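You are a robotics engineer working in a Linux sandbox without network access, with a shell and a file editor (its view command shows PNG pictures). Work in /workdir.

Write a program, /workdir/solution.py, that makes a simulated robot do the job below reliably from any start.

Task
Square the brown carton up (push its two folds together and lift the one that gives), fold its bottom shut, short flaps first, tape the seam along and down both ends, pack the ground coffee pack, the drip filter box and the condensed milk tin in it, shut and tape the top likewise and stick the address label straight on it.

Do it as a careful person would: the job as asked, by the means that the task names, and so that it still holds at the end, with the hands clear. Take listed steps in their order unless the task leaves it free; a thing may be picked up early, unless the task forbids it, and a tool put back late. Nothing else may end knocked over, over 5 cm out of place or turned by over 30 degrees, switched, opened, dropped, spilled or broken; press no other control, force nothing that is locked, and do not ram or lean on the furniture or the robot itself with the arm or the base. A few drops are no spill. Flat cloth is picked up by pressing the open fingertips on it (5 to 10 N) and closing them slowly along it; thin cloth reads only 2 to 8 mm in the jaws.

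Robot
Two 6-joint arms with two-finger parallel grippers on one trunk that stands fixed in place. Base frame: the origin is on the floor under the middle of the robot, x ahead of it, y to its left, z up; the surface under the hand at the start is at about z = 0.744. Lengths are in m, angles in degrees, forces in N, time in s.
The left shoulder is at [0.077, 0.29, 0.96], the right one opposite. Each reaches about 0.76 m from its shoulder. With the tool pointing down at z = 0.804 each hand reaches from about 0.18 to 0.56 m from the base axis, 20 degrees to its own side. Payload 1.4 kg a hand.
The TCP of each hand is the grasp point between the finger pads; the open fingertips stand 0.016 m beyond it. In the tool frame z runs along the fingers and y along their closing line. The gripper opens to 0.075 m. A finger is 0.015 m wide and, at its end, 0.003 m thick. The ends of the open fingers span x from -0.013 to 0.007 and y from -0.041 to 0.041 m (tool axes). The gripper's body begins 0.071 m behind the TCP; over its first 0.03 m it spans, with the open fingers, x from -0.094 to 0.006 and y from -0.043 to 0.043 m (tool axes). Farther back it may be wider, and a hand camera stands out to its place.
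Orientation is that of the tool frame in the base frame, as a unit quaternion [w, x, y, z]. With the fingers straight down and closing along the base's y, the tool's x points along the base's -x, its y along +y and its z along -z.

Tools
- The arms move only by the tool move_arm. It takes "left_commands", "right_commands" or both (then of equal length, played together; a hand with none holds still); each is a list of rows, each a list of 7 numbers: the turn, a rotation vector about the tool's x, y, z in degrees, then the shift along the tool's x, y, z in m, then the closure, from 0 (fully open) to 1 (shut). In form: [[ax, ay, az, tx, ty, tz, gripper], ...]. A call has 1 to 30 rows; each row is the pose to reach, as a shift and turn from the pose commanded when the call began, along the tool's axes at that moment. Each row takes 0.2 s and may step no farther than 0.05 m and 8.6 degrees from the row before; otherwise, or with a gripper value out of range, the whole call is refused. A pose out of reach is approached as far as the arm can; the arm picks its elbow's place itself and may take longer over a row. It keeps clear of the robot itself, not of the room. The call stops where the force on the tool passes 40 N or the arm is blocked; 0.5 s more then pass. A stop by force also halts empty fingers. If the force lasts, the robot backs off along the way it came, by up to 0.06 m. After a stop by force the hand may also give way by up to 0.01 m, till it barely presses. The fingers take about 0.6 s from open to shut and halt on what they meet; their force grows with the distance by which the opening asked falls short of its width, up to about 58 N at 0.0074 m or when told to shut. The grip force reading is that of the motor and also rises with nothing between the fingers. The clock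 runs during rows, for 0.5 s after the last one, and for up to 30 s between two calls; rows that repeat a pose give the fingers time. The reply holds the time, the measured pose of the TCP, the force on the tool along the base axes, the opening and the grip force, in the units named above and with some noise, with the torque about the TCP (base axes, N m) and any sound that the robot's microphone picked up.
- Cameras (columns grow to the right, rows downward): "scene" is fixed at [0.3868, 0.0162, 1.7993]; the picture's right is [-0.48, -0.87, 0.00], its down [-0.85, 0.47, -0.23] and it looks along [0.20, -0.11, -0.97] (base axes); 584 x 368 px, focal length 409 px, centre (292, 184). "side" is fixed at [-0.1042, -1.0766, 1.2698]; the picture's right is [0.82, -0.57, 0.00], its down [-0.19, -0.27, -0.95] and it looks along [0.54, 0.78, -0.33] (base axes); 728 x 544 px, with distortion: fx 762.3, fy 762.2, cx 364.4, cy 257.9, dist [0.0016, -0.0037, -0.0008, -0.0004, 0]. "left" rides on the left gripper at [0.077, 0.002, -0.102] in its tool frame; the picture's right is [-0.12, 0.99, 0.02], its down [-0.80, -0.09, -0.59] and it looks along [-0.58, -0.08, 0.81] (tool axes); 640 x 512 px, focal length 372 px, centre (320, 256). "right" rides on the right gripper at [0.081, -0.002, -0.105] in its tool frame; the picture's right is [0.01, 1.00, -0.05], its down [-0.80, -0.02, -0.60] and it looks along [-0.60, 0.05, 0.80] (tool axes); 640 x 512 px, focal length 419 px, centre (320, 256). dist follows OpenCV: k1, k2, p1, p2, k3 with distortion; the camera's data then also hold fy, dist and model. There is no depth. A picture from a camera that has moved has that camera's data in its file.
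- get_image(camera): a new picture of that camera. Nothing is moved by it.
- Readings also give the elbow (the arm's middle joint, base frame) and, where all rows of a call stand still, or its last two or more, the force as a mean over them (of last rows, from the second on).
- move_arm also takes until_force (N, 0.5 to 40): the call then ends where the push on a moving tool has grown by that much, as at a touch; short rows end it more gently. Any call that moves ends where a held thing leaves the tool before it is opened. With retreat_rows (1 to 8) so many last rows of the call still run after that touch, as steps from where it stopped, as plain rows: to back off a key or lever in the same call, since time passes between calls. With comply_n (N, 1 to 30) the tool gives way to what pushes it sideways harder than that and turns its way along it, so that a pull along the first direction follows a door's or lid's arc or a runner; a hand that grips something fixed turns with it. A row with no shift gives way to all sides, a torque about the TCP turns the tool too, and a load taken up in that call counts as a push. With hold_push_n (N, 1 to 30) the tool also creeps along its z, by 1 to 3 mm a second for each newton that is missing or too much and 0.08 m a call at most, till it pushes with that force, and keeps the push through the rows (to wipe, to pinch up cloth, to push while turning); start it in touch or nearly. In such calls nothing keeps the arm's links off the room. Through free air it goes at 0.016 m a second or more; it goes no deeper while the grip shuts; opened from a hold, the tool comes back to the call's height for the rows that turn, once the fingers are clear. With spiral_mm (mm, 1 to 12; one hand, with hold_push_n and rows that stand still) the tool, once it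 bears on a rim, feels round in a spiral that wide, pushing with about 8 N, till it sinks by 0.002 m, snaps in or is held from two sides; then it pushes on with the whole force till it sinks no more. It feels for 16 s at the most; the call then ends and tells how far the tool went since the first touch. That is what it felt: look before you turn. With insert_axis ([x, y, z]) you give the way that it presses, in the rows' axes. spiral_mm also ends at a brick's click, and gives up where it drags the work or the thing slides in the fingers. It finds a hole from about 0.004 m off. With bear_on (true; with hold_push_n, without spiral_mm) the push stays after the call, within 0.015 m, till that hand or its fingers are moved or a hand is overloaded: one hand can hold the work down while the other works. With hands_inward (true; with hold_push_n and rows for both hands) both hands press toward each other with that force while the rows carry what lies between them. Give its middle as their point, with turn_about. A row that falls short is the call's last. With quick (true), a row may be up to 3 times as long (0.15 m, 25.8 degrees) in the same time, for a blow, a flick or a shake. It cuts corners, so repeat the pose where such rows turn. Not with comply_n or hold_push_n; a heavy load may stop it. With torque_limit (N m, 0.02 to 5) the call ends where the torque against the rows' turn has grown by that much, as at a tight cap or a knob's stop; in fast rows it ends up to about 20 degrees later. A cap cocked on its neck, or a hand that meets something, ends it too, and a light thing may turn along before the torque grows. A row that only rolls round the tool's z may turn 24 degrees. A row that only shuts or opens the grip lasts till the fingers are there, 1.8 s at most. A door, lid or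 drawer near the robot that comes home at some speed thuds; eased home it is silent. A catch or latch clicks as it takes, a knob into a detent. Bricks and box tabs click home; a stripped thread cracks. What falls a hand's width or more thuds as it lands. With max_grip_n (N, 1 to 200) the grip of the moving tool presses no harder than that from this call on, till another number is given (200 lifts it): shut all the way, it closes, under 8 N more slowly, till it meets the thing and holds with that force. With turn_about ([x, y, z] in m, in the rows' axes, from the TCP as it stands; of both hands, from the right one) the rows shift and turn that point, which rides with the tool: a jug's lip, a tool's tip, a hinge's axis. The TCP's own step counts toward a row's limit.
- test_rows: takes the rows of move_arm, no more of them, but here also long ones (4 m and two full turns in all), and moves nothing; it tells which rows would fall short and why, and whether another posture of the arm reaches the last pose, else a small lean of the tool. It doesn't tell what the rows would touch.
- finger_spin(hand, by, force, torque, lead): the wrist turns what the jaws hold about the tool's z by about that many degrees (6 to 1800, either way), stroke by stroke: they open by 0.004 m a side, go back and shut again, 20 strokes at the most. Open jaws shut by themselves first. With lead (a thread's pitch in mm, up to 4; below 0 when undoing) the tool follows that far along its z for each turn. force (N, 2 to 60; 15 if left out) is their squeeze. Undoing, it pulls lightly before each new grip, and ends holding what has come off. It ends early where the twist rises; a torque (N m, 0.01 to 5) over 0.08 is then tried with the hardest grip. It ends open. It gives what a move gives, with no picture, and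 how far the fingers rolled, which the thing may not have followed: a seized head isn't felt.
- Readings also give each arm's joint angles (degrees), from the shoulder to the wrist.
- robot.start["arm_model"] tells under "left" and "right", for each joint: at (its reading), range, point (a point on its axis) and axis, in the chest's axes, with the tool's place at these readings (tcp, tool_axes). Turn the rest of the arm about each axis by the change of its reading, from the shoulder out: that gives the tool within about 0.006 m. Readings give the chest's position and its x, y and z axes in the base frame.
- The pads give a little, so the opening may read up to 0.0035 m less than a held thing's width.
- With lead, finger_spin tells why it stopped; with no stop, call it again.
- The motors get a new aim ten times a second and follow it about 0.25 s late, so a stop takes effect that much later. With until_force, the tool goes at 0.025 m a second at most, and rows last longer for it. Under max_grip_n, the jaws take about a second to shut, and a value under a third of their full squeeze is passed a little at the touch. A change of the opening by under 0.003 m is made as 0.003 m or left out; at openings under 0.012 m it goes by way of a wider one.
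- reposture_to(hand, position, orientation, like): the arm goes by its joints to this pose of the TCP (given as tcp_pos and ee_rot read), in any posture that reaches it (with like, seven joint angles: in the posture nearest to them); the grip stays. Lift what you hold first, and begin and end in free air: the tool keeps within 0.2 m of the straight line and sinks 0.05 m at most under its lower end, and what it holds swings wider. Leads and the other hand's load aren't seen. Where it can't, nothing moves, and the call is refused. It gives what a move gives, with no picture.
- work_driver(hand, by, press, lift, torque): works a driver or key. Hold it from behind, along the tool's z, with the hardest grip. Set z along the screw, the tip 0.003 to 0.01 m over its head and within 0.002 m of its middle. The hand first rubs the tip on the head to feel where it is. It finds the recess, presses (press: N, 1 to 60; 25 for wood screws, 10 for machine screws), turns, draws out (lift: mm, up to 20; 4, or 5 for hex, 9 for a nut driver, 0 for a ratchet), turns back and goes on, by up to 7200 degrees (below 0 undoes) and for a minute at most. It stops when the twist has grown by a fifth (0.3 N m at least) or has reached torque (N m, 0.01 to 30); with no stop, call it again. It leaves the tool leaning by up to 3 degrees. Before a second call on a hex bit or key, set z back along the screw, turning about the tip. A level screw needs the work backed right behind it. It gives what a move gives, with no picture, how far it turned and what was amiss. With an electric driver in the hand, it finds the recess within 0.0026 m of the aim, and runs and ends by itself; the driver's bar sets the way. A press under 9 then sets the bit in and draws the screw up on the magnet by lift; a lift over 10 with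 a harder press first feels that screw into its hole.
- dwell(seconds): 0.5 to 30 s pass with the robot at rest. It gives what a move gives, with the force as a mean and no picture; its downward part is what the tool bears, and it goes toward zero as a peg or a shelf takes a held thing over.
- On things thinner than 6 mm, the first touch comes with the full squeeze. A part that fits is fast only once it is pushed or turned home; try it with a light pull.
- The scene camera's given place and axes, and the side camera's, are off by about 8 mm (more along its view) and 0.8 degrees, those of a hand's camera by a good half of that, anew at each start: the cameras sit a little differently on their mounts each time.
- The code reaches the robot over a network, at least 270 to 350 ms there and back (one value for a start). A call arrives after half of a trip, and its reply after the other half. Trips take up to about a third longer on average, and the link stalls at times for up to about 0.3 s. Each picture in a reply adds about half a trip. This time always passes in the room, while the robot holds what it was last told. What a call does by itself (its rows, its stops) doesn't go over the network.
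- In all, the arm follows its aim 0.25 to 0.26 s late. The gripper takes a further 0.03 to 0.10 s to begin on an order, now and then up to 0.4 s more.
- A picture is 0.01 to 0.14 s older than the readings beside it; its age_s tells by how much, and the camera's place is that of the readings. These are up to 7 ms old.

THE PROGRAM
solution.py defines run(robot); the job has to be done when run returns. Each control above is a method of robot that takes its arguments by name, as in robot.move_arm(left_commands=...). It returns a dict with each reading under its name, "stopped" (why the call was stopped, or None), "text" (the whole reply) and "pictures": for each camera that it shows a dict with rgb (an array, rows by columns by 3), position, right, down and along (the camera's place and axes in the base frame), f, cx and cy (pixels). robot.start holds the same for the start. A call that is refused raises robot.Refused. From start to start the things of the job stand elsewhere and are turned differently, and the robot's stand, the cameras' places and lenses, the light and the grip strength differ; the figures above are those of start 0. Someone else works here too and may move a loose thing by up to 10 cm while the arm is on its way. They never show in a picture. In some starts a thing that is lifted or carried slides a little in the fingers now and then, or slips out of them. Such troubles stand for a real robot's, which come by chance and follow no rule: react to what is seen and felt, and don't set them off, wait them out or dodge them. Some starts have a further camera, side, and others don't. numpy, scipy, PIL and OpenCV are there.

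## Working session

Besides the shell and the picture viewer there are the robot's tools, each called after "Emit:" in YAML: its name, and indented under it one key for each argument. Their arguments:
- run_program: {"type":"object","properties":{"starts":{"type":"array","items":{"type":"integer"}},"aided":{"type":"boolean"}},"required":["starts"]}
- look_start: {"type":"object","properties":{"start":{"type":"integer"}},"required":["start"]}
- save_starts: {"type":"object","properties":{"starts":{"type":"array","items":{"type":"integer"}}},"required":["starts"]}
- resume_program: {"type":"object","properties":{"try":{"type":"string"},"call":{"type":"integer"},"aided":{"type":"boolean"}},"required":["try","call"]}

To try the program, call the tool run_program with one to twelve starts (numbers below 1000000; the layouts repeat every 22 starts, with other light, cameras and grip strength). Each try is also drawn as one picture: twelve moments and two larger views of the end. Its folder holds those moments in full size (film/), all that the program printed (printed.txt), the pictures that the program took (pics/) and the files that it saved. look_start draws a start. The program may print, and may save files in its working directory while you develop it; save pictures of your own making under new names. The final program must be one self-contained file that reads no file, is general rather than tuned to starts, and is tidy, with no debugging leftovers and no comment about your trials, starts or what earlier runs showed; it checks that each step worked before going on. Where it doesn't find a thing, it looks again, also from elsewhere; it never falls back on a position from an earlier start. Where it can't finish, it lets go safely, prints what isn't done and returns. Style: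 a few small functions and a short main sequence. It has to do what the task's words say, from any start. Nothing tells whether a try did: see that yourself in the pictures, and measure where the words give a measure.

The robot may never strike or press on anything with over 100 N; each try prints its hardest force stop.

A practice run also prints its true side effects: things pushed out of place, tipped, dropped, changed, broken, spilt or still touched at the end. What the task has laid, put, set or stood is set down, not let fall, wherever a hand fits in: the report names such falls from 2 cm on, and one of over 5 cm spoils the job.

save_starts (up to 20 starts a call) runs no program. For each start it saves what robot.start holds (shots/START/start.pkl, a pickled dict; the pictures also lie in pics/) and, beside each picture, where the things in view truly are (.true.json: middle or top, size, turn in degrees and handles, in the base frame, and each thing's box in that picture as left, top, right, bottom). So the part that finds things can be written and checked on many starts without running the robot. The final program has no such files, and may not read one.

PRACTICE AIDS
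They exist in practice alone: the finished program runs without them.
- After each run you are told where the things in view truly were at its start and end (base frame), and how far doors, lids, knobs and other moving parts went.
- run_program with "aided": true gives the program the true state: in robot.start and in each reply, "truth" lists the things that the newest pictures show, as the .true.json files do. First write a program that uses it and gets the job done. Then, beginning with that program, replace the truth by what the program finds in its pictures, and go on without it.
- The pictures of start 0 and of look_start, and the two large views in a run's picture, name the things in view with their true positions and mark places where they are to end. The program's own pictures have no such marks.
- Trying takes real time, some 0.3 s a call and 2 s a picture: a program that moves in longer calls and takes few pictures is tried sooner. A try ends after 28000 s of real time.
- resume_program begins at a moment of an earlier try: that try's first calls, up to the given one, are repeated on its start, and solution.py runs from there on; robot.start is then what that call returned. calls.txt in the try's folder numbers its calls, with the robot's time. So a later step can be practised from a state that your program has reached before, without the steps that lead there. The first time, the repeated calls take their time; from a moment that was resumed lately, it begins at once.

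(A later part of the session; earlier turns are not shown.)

Emit:
run_program:
  starts: [0,1,5,13]
  aided: true

```text
start 0: the program ran to its end; ended at 98 s after 48 calls; force stops 0; side effects: none; picture: runs/060_start0/film.png
truly, at the start (base frame, m): brown carton middle [0.49, -0.149, 0.745], turned -63.0 degrees; ground coffee pack middle [0.527, 0.162, 0.765], turned -74.0 degrees; brown carton inside top [0.451, -0.17, 0.822], turned -63.0 degrees; drip filter box middle [0.418, 0.088, 0.777], turned 64.0 degrees; condensed milk tin middle [0.551, 0.265, 0.771], turned 113.0 degrees; address label middle [0.696, -0.044, 0.819], turned -95.0 degrees; brown carton left bottom flap middle [0.399, -0.157, 0.752], turned to 0.0 degrees (shut 90.0, open 0.0); brown carton front bottom flap middle [0.411, -0.19, 0.745], turned to 0.0 degrees (shut 90.0, open 0.0); brown carton left wall middle [0.474, -0.118, 0.752], turned to 2.0 degrees (shut 90.0, open 0.0); brown carton back bottom flap middle [0.479, -0.323, 0.754], turned to 0.0 degrees (shut 90.0, open 0.0); brown carton left top flap middle [0.55, -0.08, 0.752], turned to 0.0 degrees (shut 90.0, open 0.0); brown carton front top flap middle [0.569, -0.109, 0.745], turned to 0.0 degrees (shut 90.0, open 0.0); brown carton right bottom flap middle [0.499, -0.353, 0.748], turned to -0.0 degrees (shut 90.0, open 0.0); brown carton back wall middle [0.559, -0.283, 0.754], turned to 178.0 degrees (shut 90.0, open 0.0); brown carton right wall middle [0.575, -0.314, 0.748], turned to 2.0 degrees (shut 90.0, open 0.0); brown carton back top flap middle [0.638, -0.242, 0.754], turned to 0.0 degrees (shut 90.0, open 0.0)
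truly, at the end (base frame, m): brown carton middle [0.49, -0.149, 0.745], turned -63.0 degrees; ground coffee pack middle [0.527, 0.162, 0.765], turned -74.0 degrees; brown carton inside top [0.451, -0.17, 0.822], turned -63.0 degrees; drip filter box middle [0.418, 0.088, 0.777], turned 64.0 degrees; condensed milk tin middle [0.551, 0.265, 0.771], turned 113.0 degrees; address label middle [0.696, -0.044, 0.819], turned -95.0 degrees
truly, parts that move: brown carton left bottom flap turns from 90 (shut) to 0 (open) degrees: 0 at the start, 0 to 0 on the way, 0 at the end; brown carton front bottom flap turns from 90 (shut) to 0 (open) degrees: 0 at the start, 0 to 0 on the way, 0 at the end; brown carton left wall turns from 90 (shut) to 0 (open) degrees: 2 at the start, 2 to 2 on the way, 2 at the end; brown carton back bottom flap turns from 90 (shut) to 0 (open) degrees: 0 at the start, 0 to 0 on the way, 0 at the end; brown carton left top flap turns from 90 (shut) to 0 (open) degrees: 0 at the start, 0 to 0 on the way, 0 at the end; brown carton front top flap turns from 90 (shut) to 0 (open) degrees: 0 at the start, 0 to 0 on the way, 0 at the end; brown carton right bottom flap turns from 90 (shut) to 0 (open) degrees: -0 at the start, -0 to -0 on the way, -0 at the end; brown carton back wall turns from 90 (shut) to 0 (open) degrees: 178 at the start, 178 to 178 on the way, 178 at the end
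8,0,-1

start 1: the program ran to its end; ended at 96 s after 48 calls; force stops 0; side effects: none; picture: runs/060_start1/film.png
truly, at the start (base frame, m): brown carton middle [0.448, -0.153, 0.743], turned -87.0 degrees; ground coffee pack middle [0.428, 0.091, 0.762], turned 97.0 degrees; brown carton inside top [0.403, -0.155, 0.82], turned -87.0 degrees; drip filter box middle [0.544, 0.176, 0.775], turned -92.0 degrees; condensed milk tin middle [0.505, 0.03, 0.768], turned -46.0 degrees; address label middle [0.682, 0.113, 0.816], turned -126.0 degrees; brown carton front bottom flap middle [0.359, -0.157, 0.743], turned to 0.0 degrees (shut 90.0, open 0.0); brown carton left bottom flap middle [0.361, -0.122, 0.749], turned to 0.0 degrees (shut 90.0, open 0.0); brown carton back bottom flap middle [0.366, -0.307, 0.752], turned to 0.0 degrees (shut 90.0, open 0.0); brown carton left wall middle [0.446, -0.118, 0.749], turned to 2.0 degrees (shut 90.0, open 0.0); brown carton back wall middle [0.455, -0.303, 0.752], turned to 178.0 degrees (shut 90.0, open 0.0); brown carton right bottom flap middle [0.371, -0.342, 0.745], turned to -0.0 degrees (shut 90.0, open 0.0); brown carton right wall middle [0.456, -0.338, 0.745], turned to 2.0 degrees (shut 90.0, open 0.0); brown carton left top flap middle [0.531, -0.114, 0.749], turned to 0.0 degrees (shut 90.0, open 0.0); brown carton front top flap middle [0.537, -0.149, 0.743], turned to 0.0 degrees (shut 90.0, open 0.0); brown carton back top flap middle [0.543, -0.299, 0.752], turned to 0.0 degrees (shut 90.0, open 0.0)
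truly, at the end (base frame, m): brown carton middle [0.448, -0.153, 0.743], turned -87.0 degrees; ground coffee pack middle [0.428, 0.091, 0.762], turned 97.0 degrees; brown carton inside top [0.403, -0.155, 0.82], turned -87.0 degrees; drip filter box middle [0.544, 0.176, 0.775], turned -92.0 degrees; condensed milk tin middle [0.505, 0.03, 0.768], turned -46.0 degrees; address label middle [0.682, 0.113, 0.816], turned -126.0 degrees; brown carton back bottom flap middle [0.366, -0.307, 0.752], turned to 0.0 degrees (shut 90.0, open 0.0); brown carton right bottom flap middle [0.371, -0.342, 0.745], turned to -0.0 degrees (shut 90.0, open 0.0); brown carton back wall middle [0.455, -0.303, 0.752], turned to 178.0 degrees (shut 90.0, open 0.0)
truly, parts that move: brown carton front bottom flap turns from 90 (shut) to 0 (open) degrees: 0 at the start, 0 to 0 on the way, 0 at the end; brown carton left bottom flap turns from 90 (shut) to 0 (open) degrees: 0 at the start, 0 to 0 on the way, 0 at the end; brown carton back bottom flap turns from 90 (shut) to 0 (open) degrees: 0 at the start, 0 to 0 on the way, 0 at the end; brown carton left wall turns from 90 (shut) to 0 (open) degrees: 2 at the start, 2 to 2 on the way, 2 at the end; brown carton back wall turns from 90 (shut) to 0 (open) degrees: 178 at the start, 178 to 178 on the way, 178 at the end; brown carton right bottom flap turns from 90 (shut) to 0 (open) degrees: -0 at the start, -0 to -0 on the way, -0 at the end; brown carton right wall turns from 90 (shut) to 0 (open) degrees: 2 at the start, 2 to 2 on the way, 2 at the end; brown carton left top flap turns from 90 (shut) to 0 (open) degrees: 0 at the start, 0 to 0 on the way, 0 at the end
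0,-4,1

start 5: the program ran to its end; ended at 97 s after 50 calls; force stops 0; side effects: none; picture: runs/060_start5/film.png
truly, at the start (base frame, m): ground coffee pack middle [0.433, -0.04, 0.77], turned -178.0 degrees; brown carton inside top [0.392, -0.244, 0.826], turned -117.0 degrees; drip filter box middle [0.602, 0.035, 0.783], turned 174.0 degrees; condensed milk tin middle [0.497, 0.081, 0.775], turned -158.0 degrees; address label middle [0.707, -0.139, 0.823], turned -133.0 degrees; brown carton left bottom flap middle [0.372, -0.194, 0.756], turned to 0.0 degrees (shut 90.0, open 0.0); brown carton front bottom flap middle [0.352, -0.224, 0.75], turned to 0.0 degrees (shut 90.0, open 0.0); brown carton back bottom flap middle [0.284, -0.357, 0.759], turned to 0.0 degrees (shut 90.0, open 0.0); brown carton left wall middle [0.448, -0.233, 0.756], turned to 2.0 degrees (shut 90.0, open 0.0); brown carton right bottom flap middle [0.272, -0.39, 0.752], turned to -0.0 degrees (shut 90.0, open 0.0); brown carton back wall middle [0.364, -0.398, 0.759], turned to 178.0 degrees (shut 90.0, open 0.0); brown carton left top flap middle [0.523, -0.271, 0.756], turned to 0.0 degrees (shut 90.0, open 0.0); brown carton front top flap middle [0.511, -0.304, 0.75], turned to 0.0 degrees (shut 90.0, open 0.0); brown carton back top flap middle [0.443, -0.438, 0.759], turned to 0.0 degrees (shut 90.0, open 0.0); red tape gun middle [0.196, -0.513, 0.777], turned -16.0 degrees; brown carton right top flap middle [0.423, -0.468, 0.752], turned to -0.0 degrees (shut 90.0, open 0.0)
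truly, at the end (base frame, m): brown carton middle [0.432, -0.264, 0.75], turned -117.0 degrees; ground coffee pack middle [0.433, -0.04, 0.77], turned -178.0 degrees; brown carton inside top [0.392, -0.244, 0.826], turned -117.0 degrees; drip filter box middle [0.602, 0.035, 0.783], turned 174.0 degrees; condensed milk tin middle [0.497, 0.081, 0.775], turned -158.0 degrees; address label middle [0.707, -0.139, 0.823], turned -133.0 degrees; brown carton back bottom flap middle [0.284, -0.357, 0.759], turned to 0.0 degrees (shut 90.0, open 0.0); brown carton right bottom flap middle [0.272, -0.39, 0.752], turned to -0.0 degrees (shut 90.0, open 0.0); red tape gun middle [0.196, -0.513, 0.777], turned -16.0 degrees; brown carton back wall middle [0.364, -0.398, 0.759], turned to 178.0 degrees (shut 90.0, open 0.0); brown carton front bottom flap middle [0.352, -0.224, 0.75], turned to 0.0 degrees (shut 90.0, open 0.0); brown carton left bottom flap middle [0.372, -0.194, 0.756], turned to 0.0 degrees (shut 90.0, open 0.0); brown carton back top flap middle [0.443, -0.438, 0.759], turned to 0.0 degrees (shut 90.0, open 0.0); brown carton right top flap middle [0.423, -0.468, 0.752], turned to -0.0 degrees (shut 90.0, open 0.0); brown carton left wall middle [0.448, -0.233, 0.756], turned to 2.0 degrees (shut 90.0, open 0.0)
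truly, parts that move: brown carton left bottom flap turns from 90 (shut) to 0 (open) degrees: 0 at the start, 0 to 0 on the way, 0 at the end; brown carton front bottom flap turns from 90 (shut) to 0 (open) degrees: 0 at the start, 0 to 0 on the way, 0 at the end; brown carton back bottom flap turns from 90 (shut) to 0 (open) degrees: 0 at the start, 0 to 0 on the way, 0 at the end; brown carton left wall turns from 90 (shut) to 0 (open) degrees: 2 at the start, 2 to 2 on the way, 2 at the end; brown carton right bottom flap turns from 90 (shut) to 0 (open) degrees: -0 at the start, -0 to -0 on the way, -0 at the end; brown carton back wall turns from 90 (shut) to 0 (open) degrees: 178 at the start, 178 to 178 on the way, 178 at the end; brown carton left top flap turns from 90 (shut) to 0 (open) degrees: 0 at the start, 0 to 0 on the way, 0 at the end; brown carton front top flap turns from 90 (shut) to 0 (open) degrees: 0 at the start, 0 to 0 on the way, 0 at the end
-4,12,-3

start 13: the program ran to its end; ended at 96 s after 50 calls; force stops 0; side effects: none; picture: runs/060_start13/film.png
truly, at the start (base frame, m): brown carton middle [0.291, -0.195, 0.737], turned -116.0 degrees; ground coffee pack middle [0.36, -0.034, 0.755], turned -65.0 degrees; brown carton inside top [0.251, -0.175, 0.814], turned -116.0 degrees; drip filter box middle [0.635, 0.054, 0.769], turned 20.0 degrees; condensed milk tin middle [0.455, 0.061, 0.765], turned 61.0 degrees; address label middle [0.618, -0.157, 0.811], turned -129.0 degrees; brown carton left bottom flap middle [0.231, -0.126, 0.744], turned to 0.0 degrees (shut 90.0, open 0.0); brown carton left wall middle [0.307, -0.163, 0.744], turned to 2.0 degrees (shut 90.0, open 0.0); brown carton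 front bottom flap middle [0.212, -0.155, 0.737], turned to 0.0 degrees (shut 90.0, open 0.0); brown carton left top flap middle [0.383, -0.201, 0.744], turned to 0.0 degrees (shut 90.0, open 0.0); brown carton front top flap middle [0.371, -0.234, 0.737], turned to 0.0 degrees (shut 90.0, open 0.0); brown carton back wall middle [0.225, -0.329, 0.747], turned to 178.0 degrees (shut 90.0, open 0.0); brown carton back bottom flap middle [0.145, -0.29, 0.747], turned to 0.0 degrees (shut 90.0, open 0.0); brown carton back top flap middle [0.304, -0.369, 0.747], turned to 0.0 degrees (shut 90.0, open 0.0); brown carton right wall middle [0.209, -0.361, 0.74], turned to 2.0 degrees (shut 90.0, open 0.0); brown carton right bottom flap middle [0.133, -0.323, 0.74], turned to -0.0 degrees (shut 90.0, open 0.0)
truly, at the end (base frame, m): brown carton middle [0.291, -0.195, 0.737], turned -116.0 degrees; ground coffee pack middle [0.36, -0.034, 0.755], turned -65.0 degrees; brown carton inside top [0.251, -0.175, 0.814], turned -116.0 degrees; drip filter box middle [0.635, 0.054, 0.769], turned 20.0 degrees; condensed milk tin middle [0.455, 0.061, 0.765], turned 61.0 degrees; address label middle [0.618, -0.157, 0.811], turned -129.0 degrees; brown carton back wall middle [0.225, -0.329, 0.747], turned to 178.0 degrees (shut 90.0, open 0.0); brown carton right wall middle [0.209, -0.361, 0.74], turned to 2.0 degrees (shut 90.0, open 0.0); brown carton back bottom flap middle [0.145, -0.29, 0.747], turned to 0.0 degrees (shut 90.0, open 0.0); brown carton back top flap middle [0.304, -0.369, 0.747], turned to 0.0 degrees (shut 90.0, open 0.0); brown carton right bottom flap middle [0.133, -0.323, 0.74], turned to -0.0 degrees (shut 90.0, open 0.0); brown carton right top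 flap middle [0.285, -0.398, 0.74], turned to -0.0 degrees (shut 90.0, open 0.0); brown carton front bottom flap middle [0.212, -0.155, 0.737], turned to 0.0 degrees (shut 90.0, open 0.0); brown carton front top flap middle [0.371, -0.234, 0.737], turned to 0.0 degrees (shut 90.0, open 0.0); brown carton left wall middle [0.307, -0.163, 0.744], turned to 2.0 degrees (shut 90.0, open 0.0); red tape gun middle [0.137, -0.576, 0.765], turned -58.0 degrees
truly, parts that move: brown carton left bottom flap turns from 90 (shut) to 0 (open) degrees: 0 at the start, 0 to 0 on the way, 0 at the end; brown carton left wall turns from 90 (shut) to 0 (open) degrees: 2 at the start, 2 to 2 on the way, 2 at the end; brown carton front bottom flap turns from 90 (shut) to 0 (open) degrees: 0 at the start, 0 to 0 on the way, 0 at the end; brown carton left top flap turns from 90 (shut) to 0 (open) degrees: 0 at the start, 0 to 0 on the way, 0 at the end; brown carton front top flap turns from 90 (shut) to 0 (open) degrees: 0 at the start, 0 to 0 on the way, 0 at the end; brown carton back wall turns from 90 (shut) to 0 (open) degrees: 178 at the start, 178 to 178 on the way, 178 at the end; brown carton back bottom flap turns from 90 (shut) to 0 (open) degrees: 0 at the start, 0 to 0 on the way, 0 at the end; brown carton back top flap turns from 90 (shut) to 0 (open) degrees: 0 at the start, 0 to 0 on the way, 0 at the end
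19,6,1
```

```bash
cd /workdir && ls -la . src dev && wc -l src/*
```

```text
.:
total 44
drwxr-xr-x  8 agent agent 4096 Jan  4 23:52 .
drwxr-xr-x 22 root  root  4096 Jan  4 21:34 ..
drwxr-xr-x  3 agent agent 4096 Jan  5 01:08 dev
drwxr-xr-x  2 agent agent 4096 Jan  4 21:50 pics
drwxr-xr-x 67 agent agent 4096 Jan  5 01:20 runs
drwxr-xr-x 27 agent agent 4096 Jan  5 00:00 shots
-rw-r--r--  1 agent agent  611 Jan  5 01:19 solution.py
drwxr-xr-x  2 agent agent 4096 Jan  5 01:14 src
drwxr-xr-x  3 agent agent 4096 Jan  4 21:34 start0

dev:
total 3044
drwxr-xr-x 3 agent agent    4096 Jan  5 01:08 .
drwxr-xr-x 8 agent agent    4096 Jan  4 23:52 ..
drwxr-xr-x 2 agent agent    4096 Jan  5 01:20 __pycache__
-rwxr-xr-x 1 agent agent     354 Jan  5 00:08 b.sh
-rw-r--r-- 1 agent agent  431960 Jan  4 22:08 cal.pkl
-rw-r--r-- 1 agent agent    3252 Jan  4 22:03 cal1.py
-rw-r--r-- 1 agent agent    3239 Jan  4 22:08 cal1b.py
-rw-r--r-- 1 agent agent  447712 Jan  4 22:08 cal2.pkl
-rw-r--r-- 1 agent agent    1716 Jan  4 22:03 cal2.py
-rw-r--r-- 1 agent agent 1008780 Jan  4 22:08 cal2_a.pkl
-rw-r--r-- 1 agent agent    1592 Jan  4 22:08 cal2b.py
-rw-r--r-- 1 agent agent    2352 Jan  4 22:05 cal3.py
-rw-r--r-- 1 agent agent    1198 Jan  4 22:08 cal4.py
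-rw-r--r-- 1 agent agent    1245 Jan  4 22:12 cal5.py
-rw-r--r-- 1 agent agent 1034510 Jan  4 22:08 cal_a.pkl
-rw-r--r-- 1 agent agent    2243 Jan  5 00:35 dry.py
-rw-r--r-- 1 agent agent    6194 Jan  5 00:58 exp.py
-rw-r--r-- 1 agent agent    4857 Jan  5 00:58 harness.py
-rw-r--r-- 1 agent agent    7738 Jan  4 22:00 lib.py
-rw-r--r-- 1 agent agent     970 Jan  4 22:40 mont.py
-rw-r--r-- 1 agent agent    1229 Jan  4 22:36 s1.py
-rw-r--r-- 1 agent agent    1220 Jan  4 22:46 s2.py
-rw-r--r-- 1 agent agent     897 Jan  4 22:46 s3.py
-rw-r--r-- 1 agent agent    1063 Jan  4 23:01 s4.py
-rw-r--r-- 1 agent agent     766 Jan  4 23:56 s5.py
-rw-r--r-- 1 agent agent    2103 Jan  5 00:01 s6.py
-rw-r--r-- 1 agent agent    1159 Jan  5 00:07 s7.py
-rw-r--r-- 1 agent agent     974 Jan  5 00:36 s8.py
-rw-r--r-- 1 agent agent     933 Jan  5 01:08 s9.py
-rwxr-xr-x 1 agent agent     193 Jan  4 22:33 show.sh
-rw-r--r-- 1 agent agent   41619 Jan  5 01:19 sol.py
-rw-r--r-- 1 agent agent     782 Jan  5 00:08 stub.py
-rw-r--r-- 1 agent agent     621 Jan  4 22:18 t1.py
-rw-r--r-- 1 agent agent    1179 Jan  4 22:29 t2.py
-rw-r--r-- 1 agent agent     643 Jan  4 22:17 tips.py
-rw-r--r-- 1 agent agent    2047 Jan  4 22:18 util.py

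src:
total 72
drwxr-xr-x 2 agent agent  4096 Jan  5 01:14 .
drwxr-xr-x 8 agent agent  4096 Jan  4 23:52 ..
-rw-r--r-- 1 agent agent  2481 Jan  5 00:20 a_geometry.py
-rw-r--r-- 1 agent agent 10522 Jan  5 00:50 b_arm.py
-rw-r--r-- 1 agent agent  4963 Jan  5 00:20 c_pictures.py
-rw-r--r-- 1 agent agent  7618 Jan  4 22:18 d_calibrate.py
-rw-r--r-- 1 agent agent  2390 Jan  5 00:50 e_cell.py
-rw-r--r-- 1 agent agent   978 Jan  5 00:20 f_things.py
-rw-r--r-- 1 agent agent  4162 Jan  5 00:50 h_fold.py
-rw-r--r-- 1 agent agent  3259 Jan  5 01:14 i_tape.py
-rw-r--r-- 1 agent agent  5208 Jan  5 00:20 j_pack.py
-rw-r--r-- 1 agent agent    38 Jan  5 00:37 z_dev.py
   90 src/a_geometry.py
  215 src/b_arm.py
   94 src/c_pictures.py
  140 src/d_calibrate.py
   58 src/e_cell.py
   25 src/f_things.py
   92 src/h_fold.py
   69 src/i_tape.py
  102 src/j_pack.py
    2 src/z_dev.py
  887 total
```

```bash
cd /workdir && cat src/a_*.py src/b_*.py
```

```text
"""Erects a flat carton, tapes its bottom, packs it, tapes its top and labels it."""
from contextlib import suppress

import cv2
import numpy as np
from scipy import ndimage
from scipy.optimize import least_squares
from scipy.spatial.transform import Rotation

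# ---------------------------------------------------------------- geometry

X, Y, Z = np.eye(3)
DOWN = np.diag([-1.0, 1.0, -1.0])


class Failed(Exception):
    """A step could not be done."""


def unit(v):
    return np.asarray(v, float) / np.linalg.norm(v)


def turn(vector):
    """Rotation matrix of a rotation vector in degrees."""
    return cv2.Rodrigues(np.radians(np.asarray(vector, float)))[0]


def turn_of(matrix):
    """Rotation vector, in degrees, of a rotation matrix."""
    return Rotation.from_matrix(matrix).as_rotvec(degrees=True)


def heading(v):
    return np.degrees(np.arctan2(v[1], v[0]))


def wrap(angle, period=360):
    return (angle + period / 2) % period - period / 2


def axes(z, x):
    """Orientation with the given z axis and its x axis as near to x as can be."""
    z = unit(z)
    x = unit(x - z * (z @ x))
    return np.stack([x, np.cross(z, x), z], 1)


class Pose:
    """A rigid placement; `@` chains placements, a call maps points."""

    def __init__(self, p=(0, 0, 0), R=np.eye(3)):
        self.p, self.R = np.array(p, float), np.array(R, float)

    def __matmul__(self, other):
        return Pose(self(other.p), self.R @ other.R)

    def __call__(self, points):
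        return np.asarray(points, float) @ self.R.T + self.p

    def __add__(self, shift):
        return Pose(self.p + shift, self.R)

    def __sub__(self, shift):
        return Pose(self.p - shift, self.R)

    def inverse(self):
        return Pose(-self.p @ self.R, self.R.T)

    def toward(self, other, share):
        return Pose(self.p + share * (other.p - self.p), self.R @ turn(share * turn_of(self.R.T @ other.R)))

    def distance(self, other):
        """Metres and degrees between two poses."""
        return np.linalg.norm(other.p - self.p), np.linalg.norm(turn_of(self.R.T @ other.R))

    def nudged(self, x):
        """Shifted by x[:3] millimetres and turned by x[3:] degrees along its own axes."""
        return self @ Pose(x[:3] / 1000, turn(x[3:6]))


def level(x, y, z, yaw):
    return Pose((x, y, z), turn(yaw * Z))


def placing(local, point, R):
    """The pose with orientation R that puts its own point `local` on `point`."""
    return Pose(point - R @ local, R)


# ---------------------------------------------------------------- arms

JOINT_LOW = np.array([-148, -88, 18, -88, 2, -118])
JOINT_HIGH = np.array([173, 118, 175, 88, 178, 118])
UPPER_ARM, FOREARM, WRIST = 0.264, np.array([0.245, 0, 0.06]), 0.074
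HAND = np.array([0.044, 0, 0.1663])
STIFFNESS = np.array([160, 220, 190, 17, 15, 10])
FRICTION = np.array([0.08, 0.2, 0.2, 0.6, 0.8, 0.85])
OPENING, TIP = 0.075, 0.016
OPEN, SHUT = 0.0, 1.0


class Arm:
    """One arm. Poses are true ones: `error` maps them to and from what the motors read."""

    load = (0.0, np.zeros(3))  # weight of what is held, and its place in the tool's frame
    wanted = lead = np.zeros(6)  # the last joint angles asked for, and how far they were led against friction

    def __init__(self, robot, side):
        self.robot, self.side = robot, side
        self.sign = 1 if side == "right" else -1
        self.shoulder = np.array([0.06, -0.3 * self.sign, 0.96])
        self.error = np.zeros(17)  # joint offsets 6, sag 2, shift 3, camera mount 6
        self.note(robot.start)
        self.command = self.aim = self.reading
        self.home = self.joints(self.reading)
        self.grip = OPEN
        self.mount = self.reading.inverse() @ Picture(robot.start["pictures"][side]).pose

    def note(self, reply):
        w, *xyz = reply[self.side + "_ee_rot"]
        self.reading = Pose(reply[self.side + "_tcp_pos"], Rotation.from_quat([*xyz, w]).as_matrix())
        self.force = np.array(reply[self.side + "_wrist_force"])
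        self.posture = reply.get(self.side + "_joint angles")
        self.gap = reply[self.side + "_finger_gap"]

    def chain(self, q):
        """Tool pose, joint places and joint axes at joint angles q."""
        s = self.sign
        R = turn(s * q[0] * Z)
        across, shoulder = R[:, 1], self.shoulder + 0.02 * R[:, 0]
        R = R @ turn(q[1] * Y)
        elbow = shoulder + UPPER_ARM * R[:, 2]
        R = R @ turn((q[2] - 90) * Y)
        pitch = elbow + R @ FOREARM
        R = R @ turn(q[3] * Y)
        wrist, yaw_axis = pitch + WRIST * R[:, 0], -s * R[:, 2]
        R = R @ turn(s * (90 - q[4]) * Z) @ turn(s * q[5] * X) @ turn(90 * Y)
        return (Pose(wrist + R @ HAND, R), np.array([self.shoulder, shoulder, elbow, pitch, wrist, wrist]),
                np.array([s * Z, across, across, across, yaw_axis, s * R[:, 2]]))

    def joints(self, pose):
        """Joint angles for a tool pose; beyond reach they leave their ranges."""
        wrist = pose(-HAND) - self.shoulder
        swing = heading(wrist)
        M = turn(-swing * Z) @ pose.R @ turn(-90 * Y)
        pitch = np.arctan2(-M[2, 0], M[0, 0])
        out, up = np.hypot(*wrist[:2]) - 0.02 - WRIST * np.cos(pitch), wrist[2] + WRIST * np.sin(pitch)
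        fore = np.linalg.norm(FOREARM)
        cosine = (out ** 2 + up ** 2 - UPPER_ARM ** 2 - fore ** 2) / (2 * UPPER_ARM * fore)
        bend = np.arccos(np.clip(cosine, -1, 1)) - max(cosine - 1, 0)
        lean = np.arctan2(out, up) - np.arctan2(fore * np.sin(bend), UPPER_ARM + fore * np.cos(bend))
        elbow = bend + np.arctan2(FOREARM[2], FOREARM[0])
        return np.degrees([np.radians(self.sign * swing), lean, elbow, pitch + np.pi / 2 - lean - elbow,
                           np.pi / 2 - self.sign * np.arcsin(np.clip(M[1, 0], -1, 1)),
                           self.sign * np.arctan2(-M[1, 2], M[1, 1])])

    def true_pose(self, q):
        """Where the tool is when the motors read q."""
        pose, places, directions = self.chain(q)
        centres = np.array([(places[1] + places[2]) / 2, (places[2] + places[3]) / 2,
                            places[4] - 0.05 * self.sign * directions[4], places[4] + 0.066 * pose.R[:, 2]])
        borne = np.triu(np.ones((4, 4))) * [14.4, 9.6, 4.6, 8.8]
        levers = borne @ centres - borne.sum(1)[:, None] * places[1:5]
        torques = levers[:, 0] * directions[1:5, 1] - levers[:, 1] * directions[1:5, 0]
        bent = q + self.error[:6] + np.r_[0, self.error[6:8].repeat(2) * torques, 0]
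        shift = self.error[8:11] / 1000
        jacobian = np.r_[np.cross(directions, pose.p - places).T, directions.T]
        effort = np.degrees(np.linalg.norm(np.linalg.solve(jacobian + 1e-9 * np.eye(6), np.r_[shift, 0, 0, 0])))
        return self.chain(bent)[0] + shift * (14 / max(effort, 14)) ** 2

    def solve(self, pose):
        """Motor angles that bring the tool to a true pose."""
        wanted = self.joints(pose)
        q = wanted
        for _ in range(4):
            q = np.clip(q, JOINT_LOW - 3, JOINT_HIGH + 3)
            q = q + wanted - self.joints(self.true_pose(q))
        return q

    def margin(self, *poses):
        """Degrees left to the nearest joint limit over these poses."""
        q = np.array([self.joints(pose - self.error[8:11] / 1000) for pose in poses]) - self.error[:6]
        return min((q - JOINT_LOW).min(), (JOINT_HIGH - q).min())

    def eased(self, pose):
        """The pose, leant away from the shoulder as far as is needed to reach it."""
        hinge = np.cross(unit((pose.p - self.shoulder) * [1, 1, 0]), Z)
        return max((Pose(pose.p, turn(lean * hinge) @ pose.R) for lean in range(0, 50, 3)),
                   key=lambda leant: min(self.margin(leant), 6))

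    @property
    def pose(self):
        return self.true_pose(self.joints(self.reading))

    def swing(self, q):
        """Poses along a straight line in joint space from the present aim to q."""
        start = self.joints(self.command)
        count = int(np.abs(q - start).max() / 20) + 1
        return [self.true_pose(start + (q - start) * (k + 1) / count) for k in range(count)]

    def camera_pose(self, picture):
        """True pose of the hand camera that took this picture."""
        q = self.joints(picture.told @ self.mount.inverse())
        return (self.true_pose(q) @ self.mount).nudged(self.error[11:])

    def look(self):
        picture = Picture(self.robot.get_image(camera=self.side)["pictures"][self.side])
        picture.pose = self.camera_pose(picture)
        return picture

    def go(self, *steps, **options):
        return move({self: steps}, **options)

    def fly(self, pose, *steps, **options):
        """Goes to a pose in free air by the shortest way of the joints, then through the steps."""
        arrived = self.go(*self.swing(self.solve(pose))[:-1], pose, *steps, **options)
        if arrived:
            self.resync()
        return arrived

    def bend(self, q, force, point):
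        """Degrees that the soft joints have to be led by to press with a force at a point of the tool."""
        pose, places, directions = self.chain(q)
        return np.degrees(np.cross(directions, pose(point) - places) @ force / STIFFNESS)

    def pressing(self, pose, force, point=TIP * Z):
        """The aim that presses with this force when the tool is held at `pose`."""
        q = self.joints(pose)
        return self.chain(q + self.bend(q, force, point))[0]

    def order(self, pose):
        """The pose to command next for a true one, the load and the joints' friction allowed for."""
        q = np.clip(self.solve(pose), JOINT_LOW, JOINT_HIGH)
        self.wanted, self.lead = q, np.clip(self.lead + 2 * (q - self.wanted), -FRICTION, FRICTION)
        weight, point = self.load
        return self.chain(np.clip(q + self.lead + self.bend(q, weight * Z, point), JOINT_LOW, JOINT_HIGH))[0]

    def resync(self):
        """In free air: makes the robot's commanded pose agree with ours again after stops have shifted it."""
        off = self.joints(self.reading) - self.wanted
        if (np.abs(off) > 0.5 + 1.3 * FRICTION + 0.1 * self.load[0]).any():
            *xyz, w = Rotation.from_matrix(self.command.R).as_quat().tolist()
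            with suppress(self.robot.Refused):
                self.note(self.robot.reposture_to(hand=self.side, position=self.command.p.tolist(),
                                                  orientation=[w, *xyz], like=self.posture))

    def settle(self, pose):
        """Goes to a pose in free air and returns the shift that makes up for the joints falling short of it."""
        shift = np.zeros(3)
        for _ in range(3):
            self.go(pose + shift, self.grip)
            short = pose.p - self.pose.p
            if not 0.002 < np.linalg.norm(short) < 0.02:
                break
            shift += 0.7 * short
        return shift


def plan_rows(ways, speed, spin):
    """Splits the arms' steps (poses, or closures of the grip) into rows of equal number."""
    now = {arm: (arm.aim, arm.grip) for arm in ways}
    rows = []
    for index in range(max(map(len, ways.values()))):
        goal, count = dict(now), 1
        for arm, steps in ways.items():
            step = steps[index] if index < len(steps) else now[arm][0]
            if isinstance(step, Pose):
                goal[arm] = (step, now[arm][1])
                metres, degrees = now[arm][0].distance(step)
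                count = max(count, int(np.ceil(max(metres / speed, degrees / spin) / 0.2 - 1e-6)))
            else:
                goal[arm] = (now[arm][0], step)
        rows += [{arm: (now[arm][0].toward(goal[arm][0], (k + 1) / count), goal[arm][1]) for arm in ways}
                 for k in range(count)]
        now = goal
    return rows


def move(ways, speed=0.18, spin=36, **options):
    """Moves arms through their steps together; tells whether they got to the end unstopped."""
    rows = plan_rows(ways, speed, spin)
    for first in range(0, len(rows), 30):
        batch, commands, ends = rows[first:first + 30], {}, {}
        for arm in ways:
            commands[arm.side + "_commands"], ends[arm] = [], arm.command
            for row in batch:
                wanted = arm.order(row[arm][0])
                metres, degrees = ends[arm].distance(wanted)
                ends[arm] = ends[arm].toward(wanted, 1 / max(1, metres / 0.049, degrees / 8.4))
                step = arm.command.inverse() @ ends[arm]
                commands[arm.side + "_commands"].append(np.r_[turn_of(step.R), step.p, row[arm][1]].tolist())
        reply = arm.robot.move_arm(**commands, **options)
        short = "out of reach" in reply["text"]
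        for arm in arm.pair:
            arm.note(reply)
            if arm in ways:
                arm.command, (arm.aim, arm.grip) = ends[arm], batch[-1][arm]
            if reply["stopped"] or short and arm in ways:
                arm.command, arm.aim = arm.reading, arm.pose
        if reply["stopped"] or short:
            return False
    return True
```

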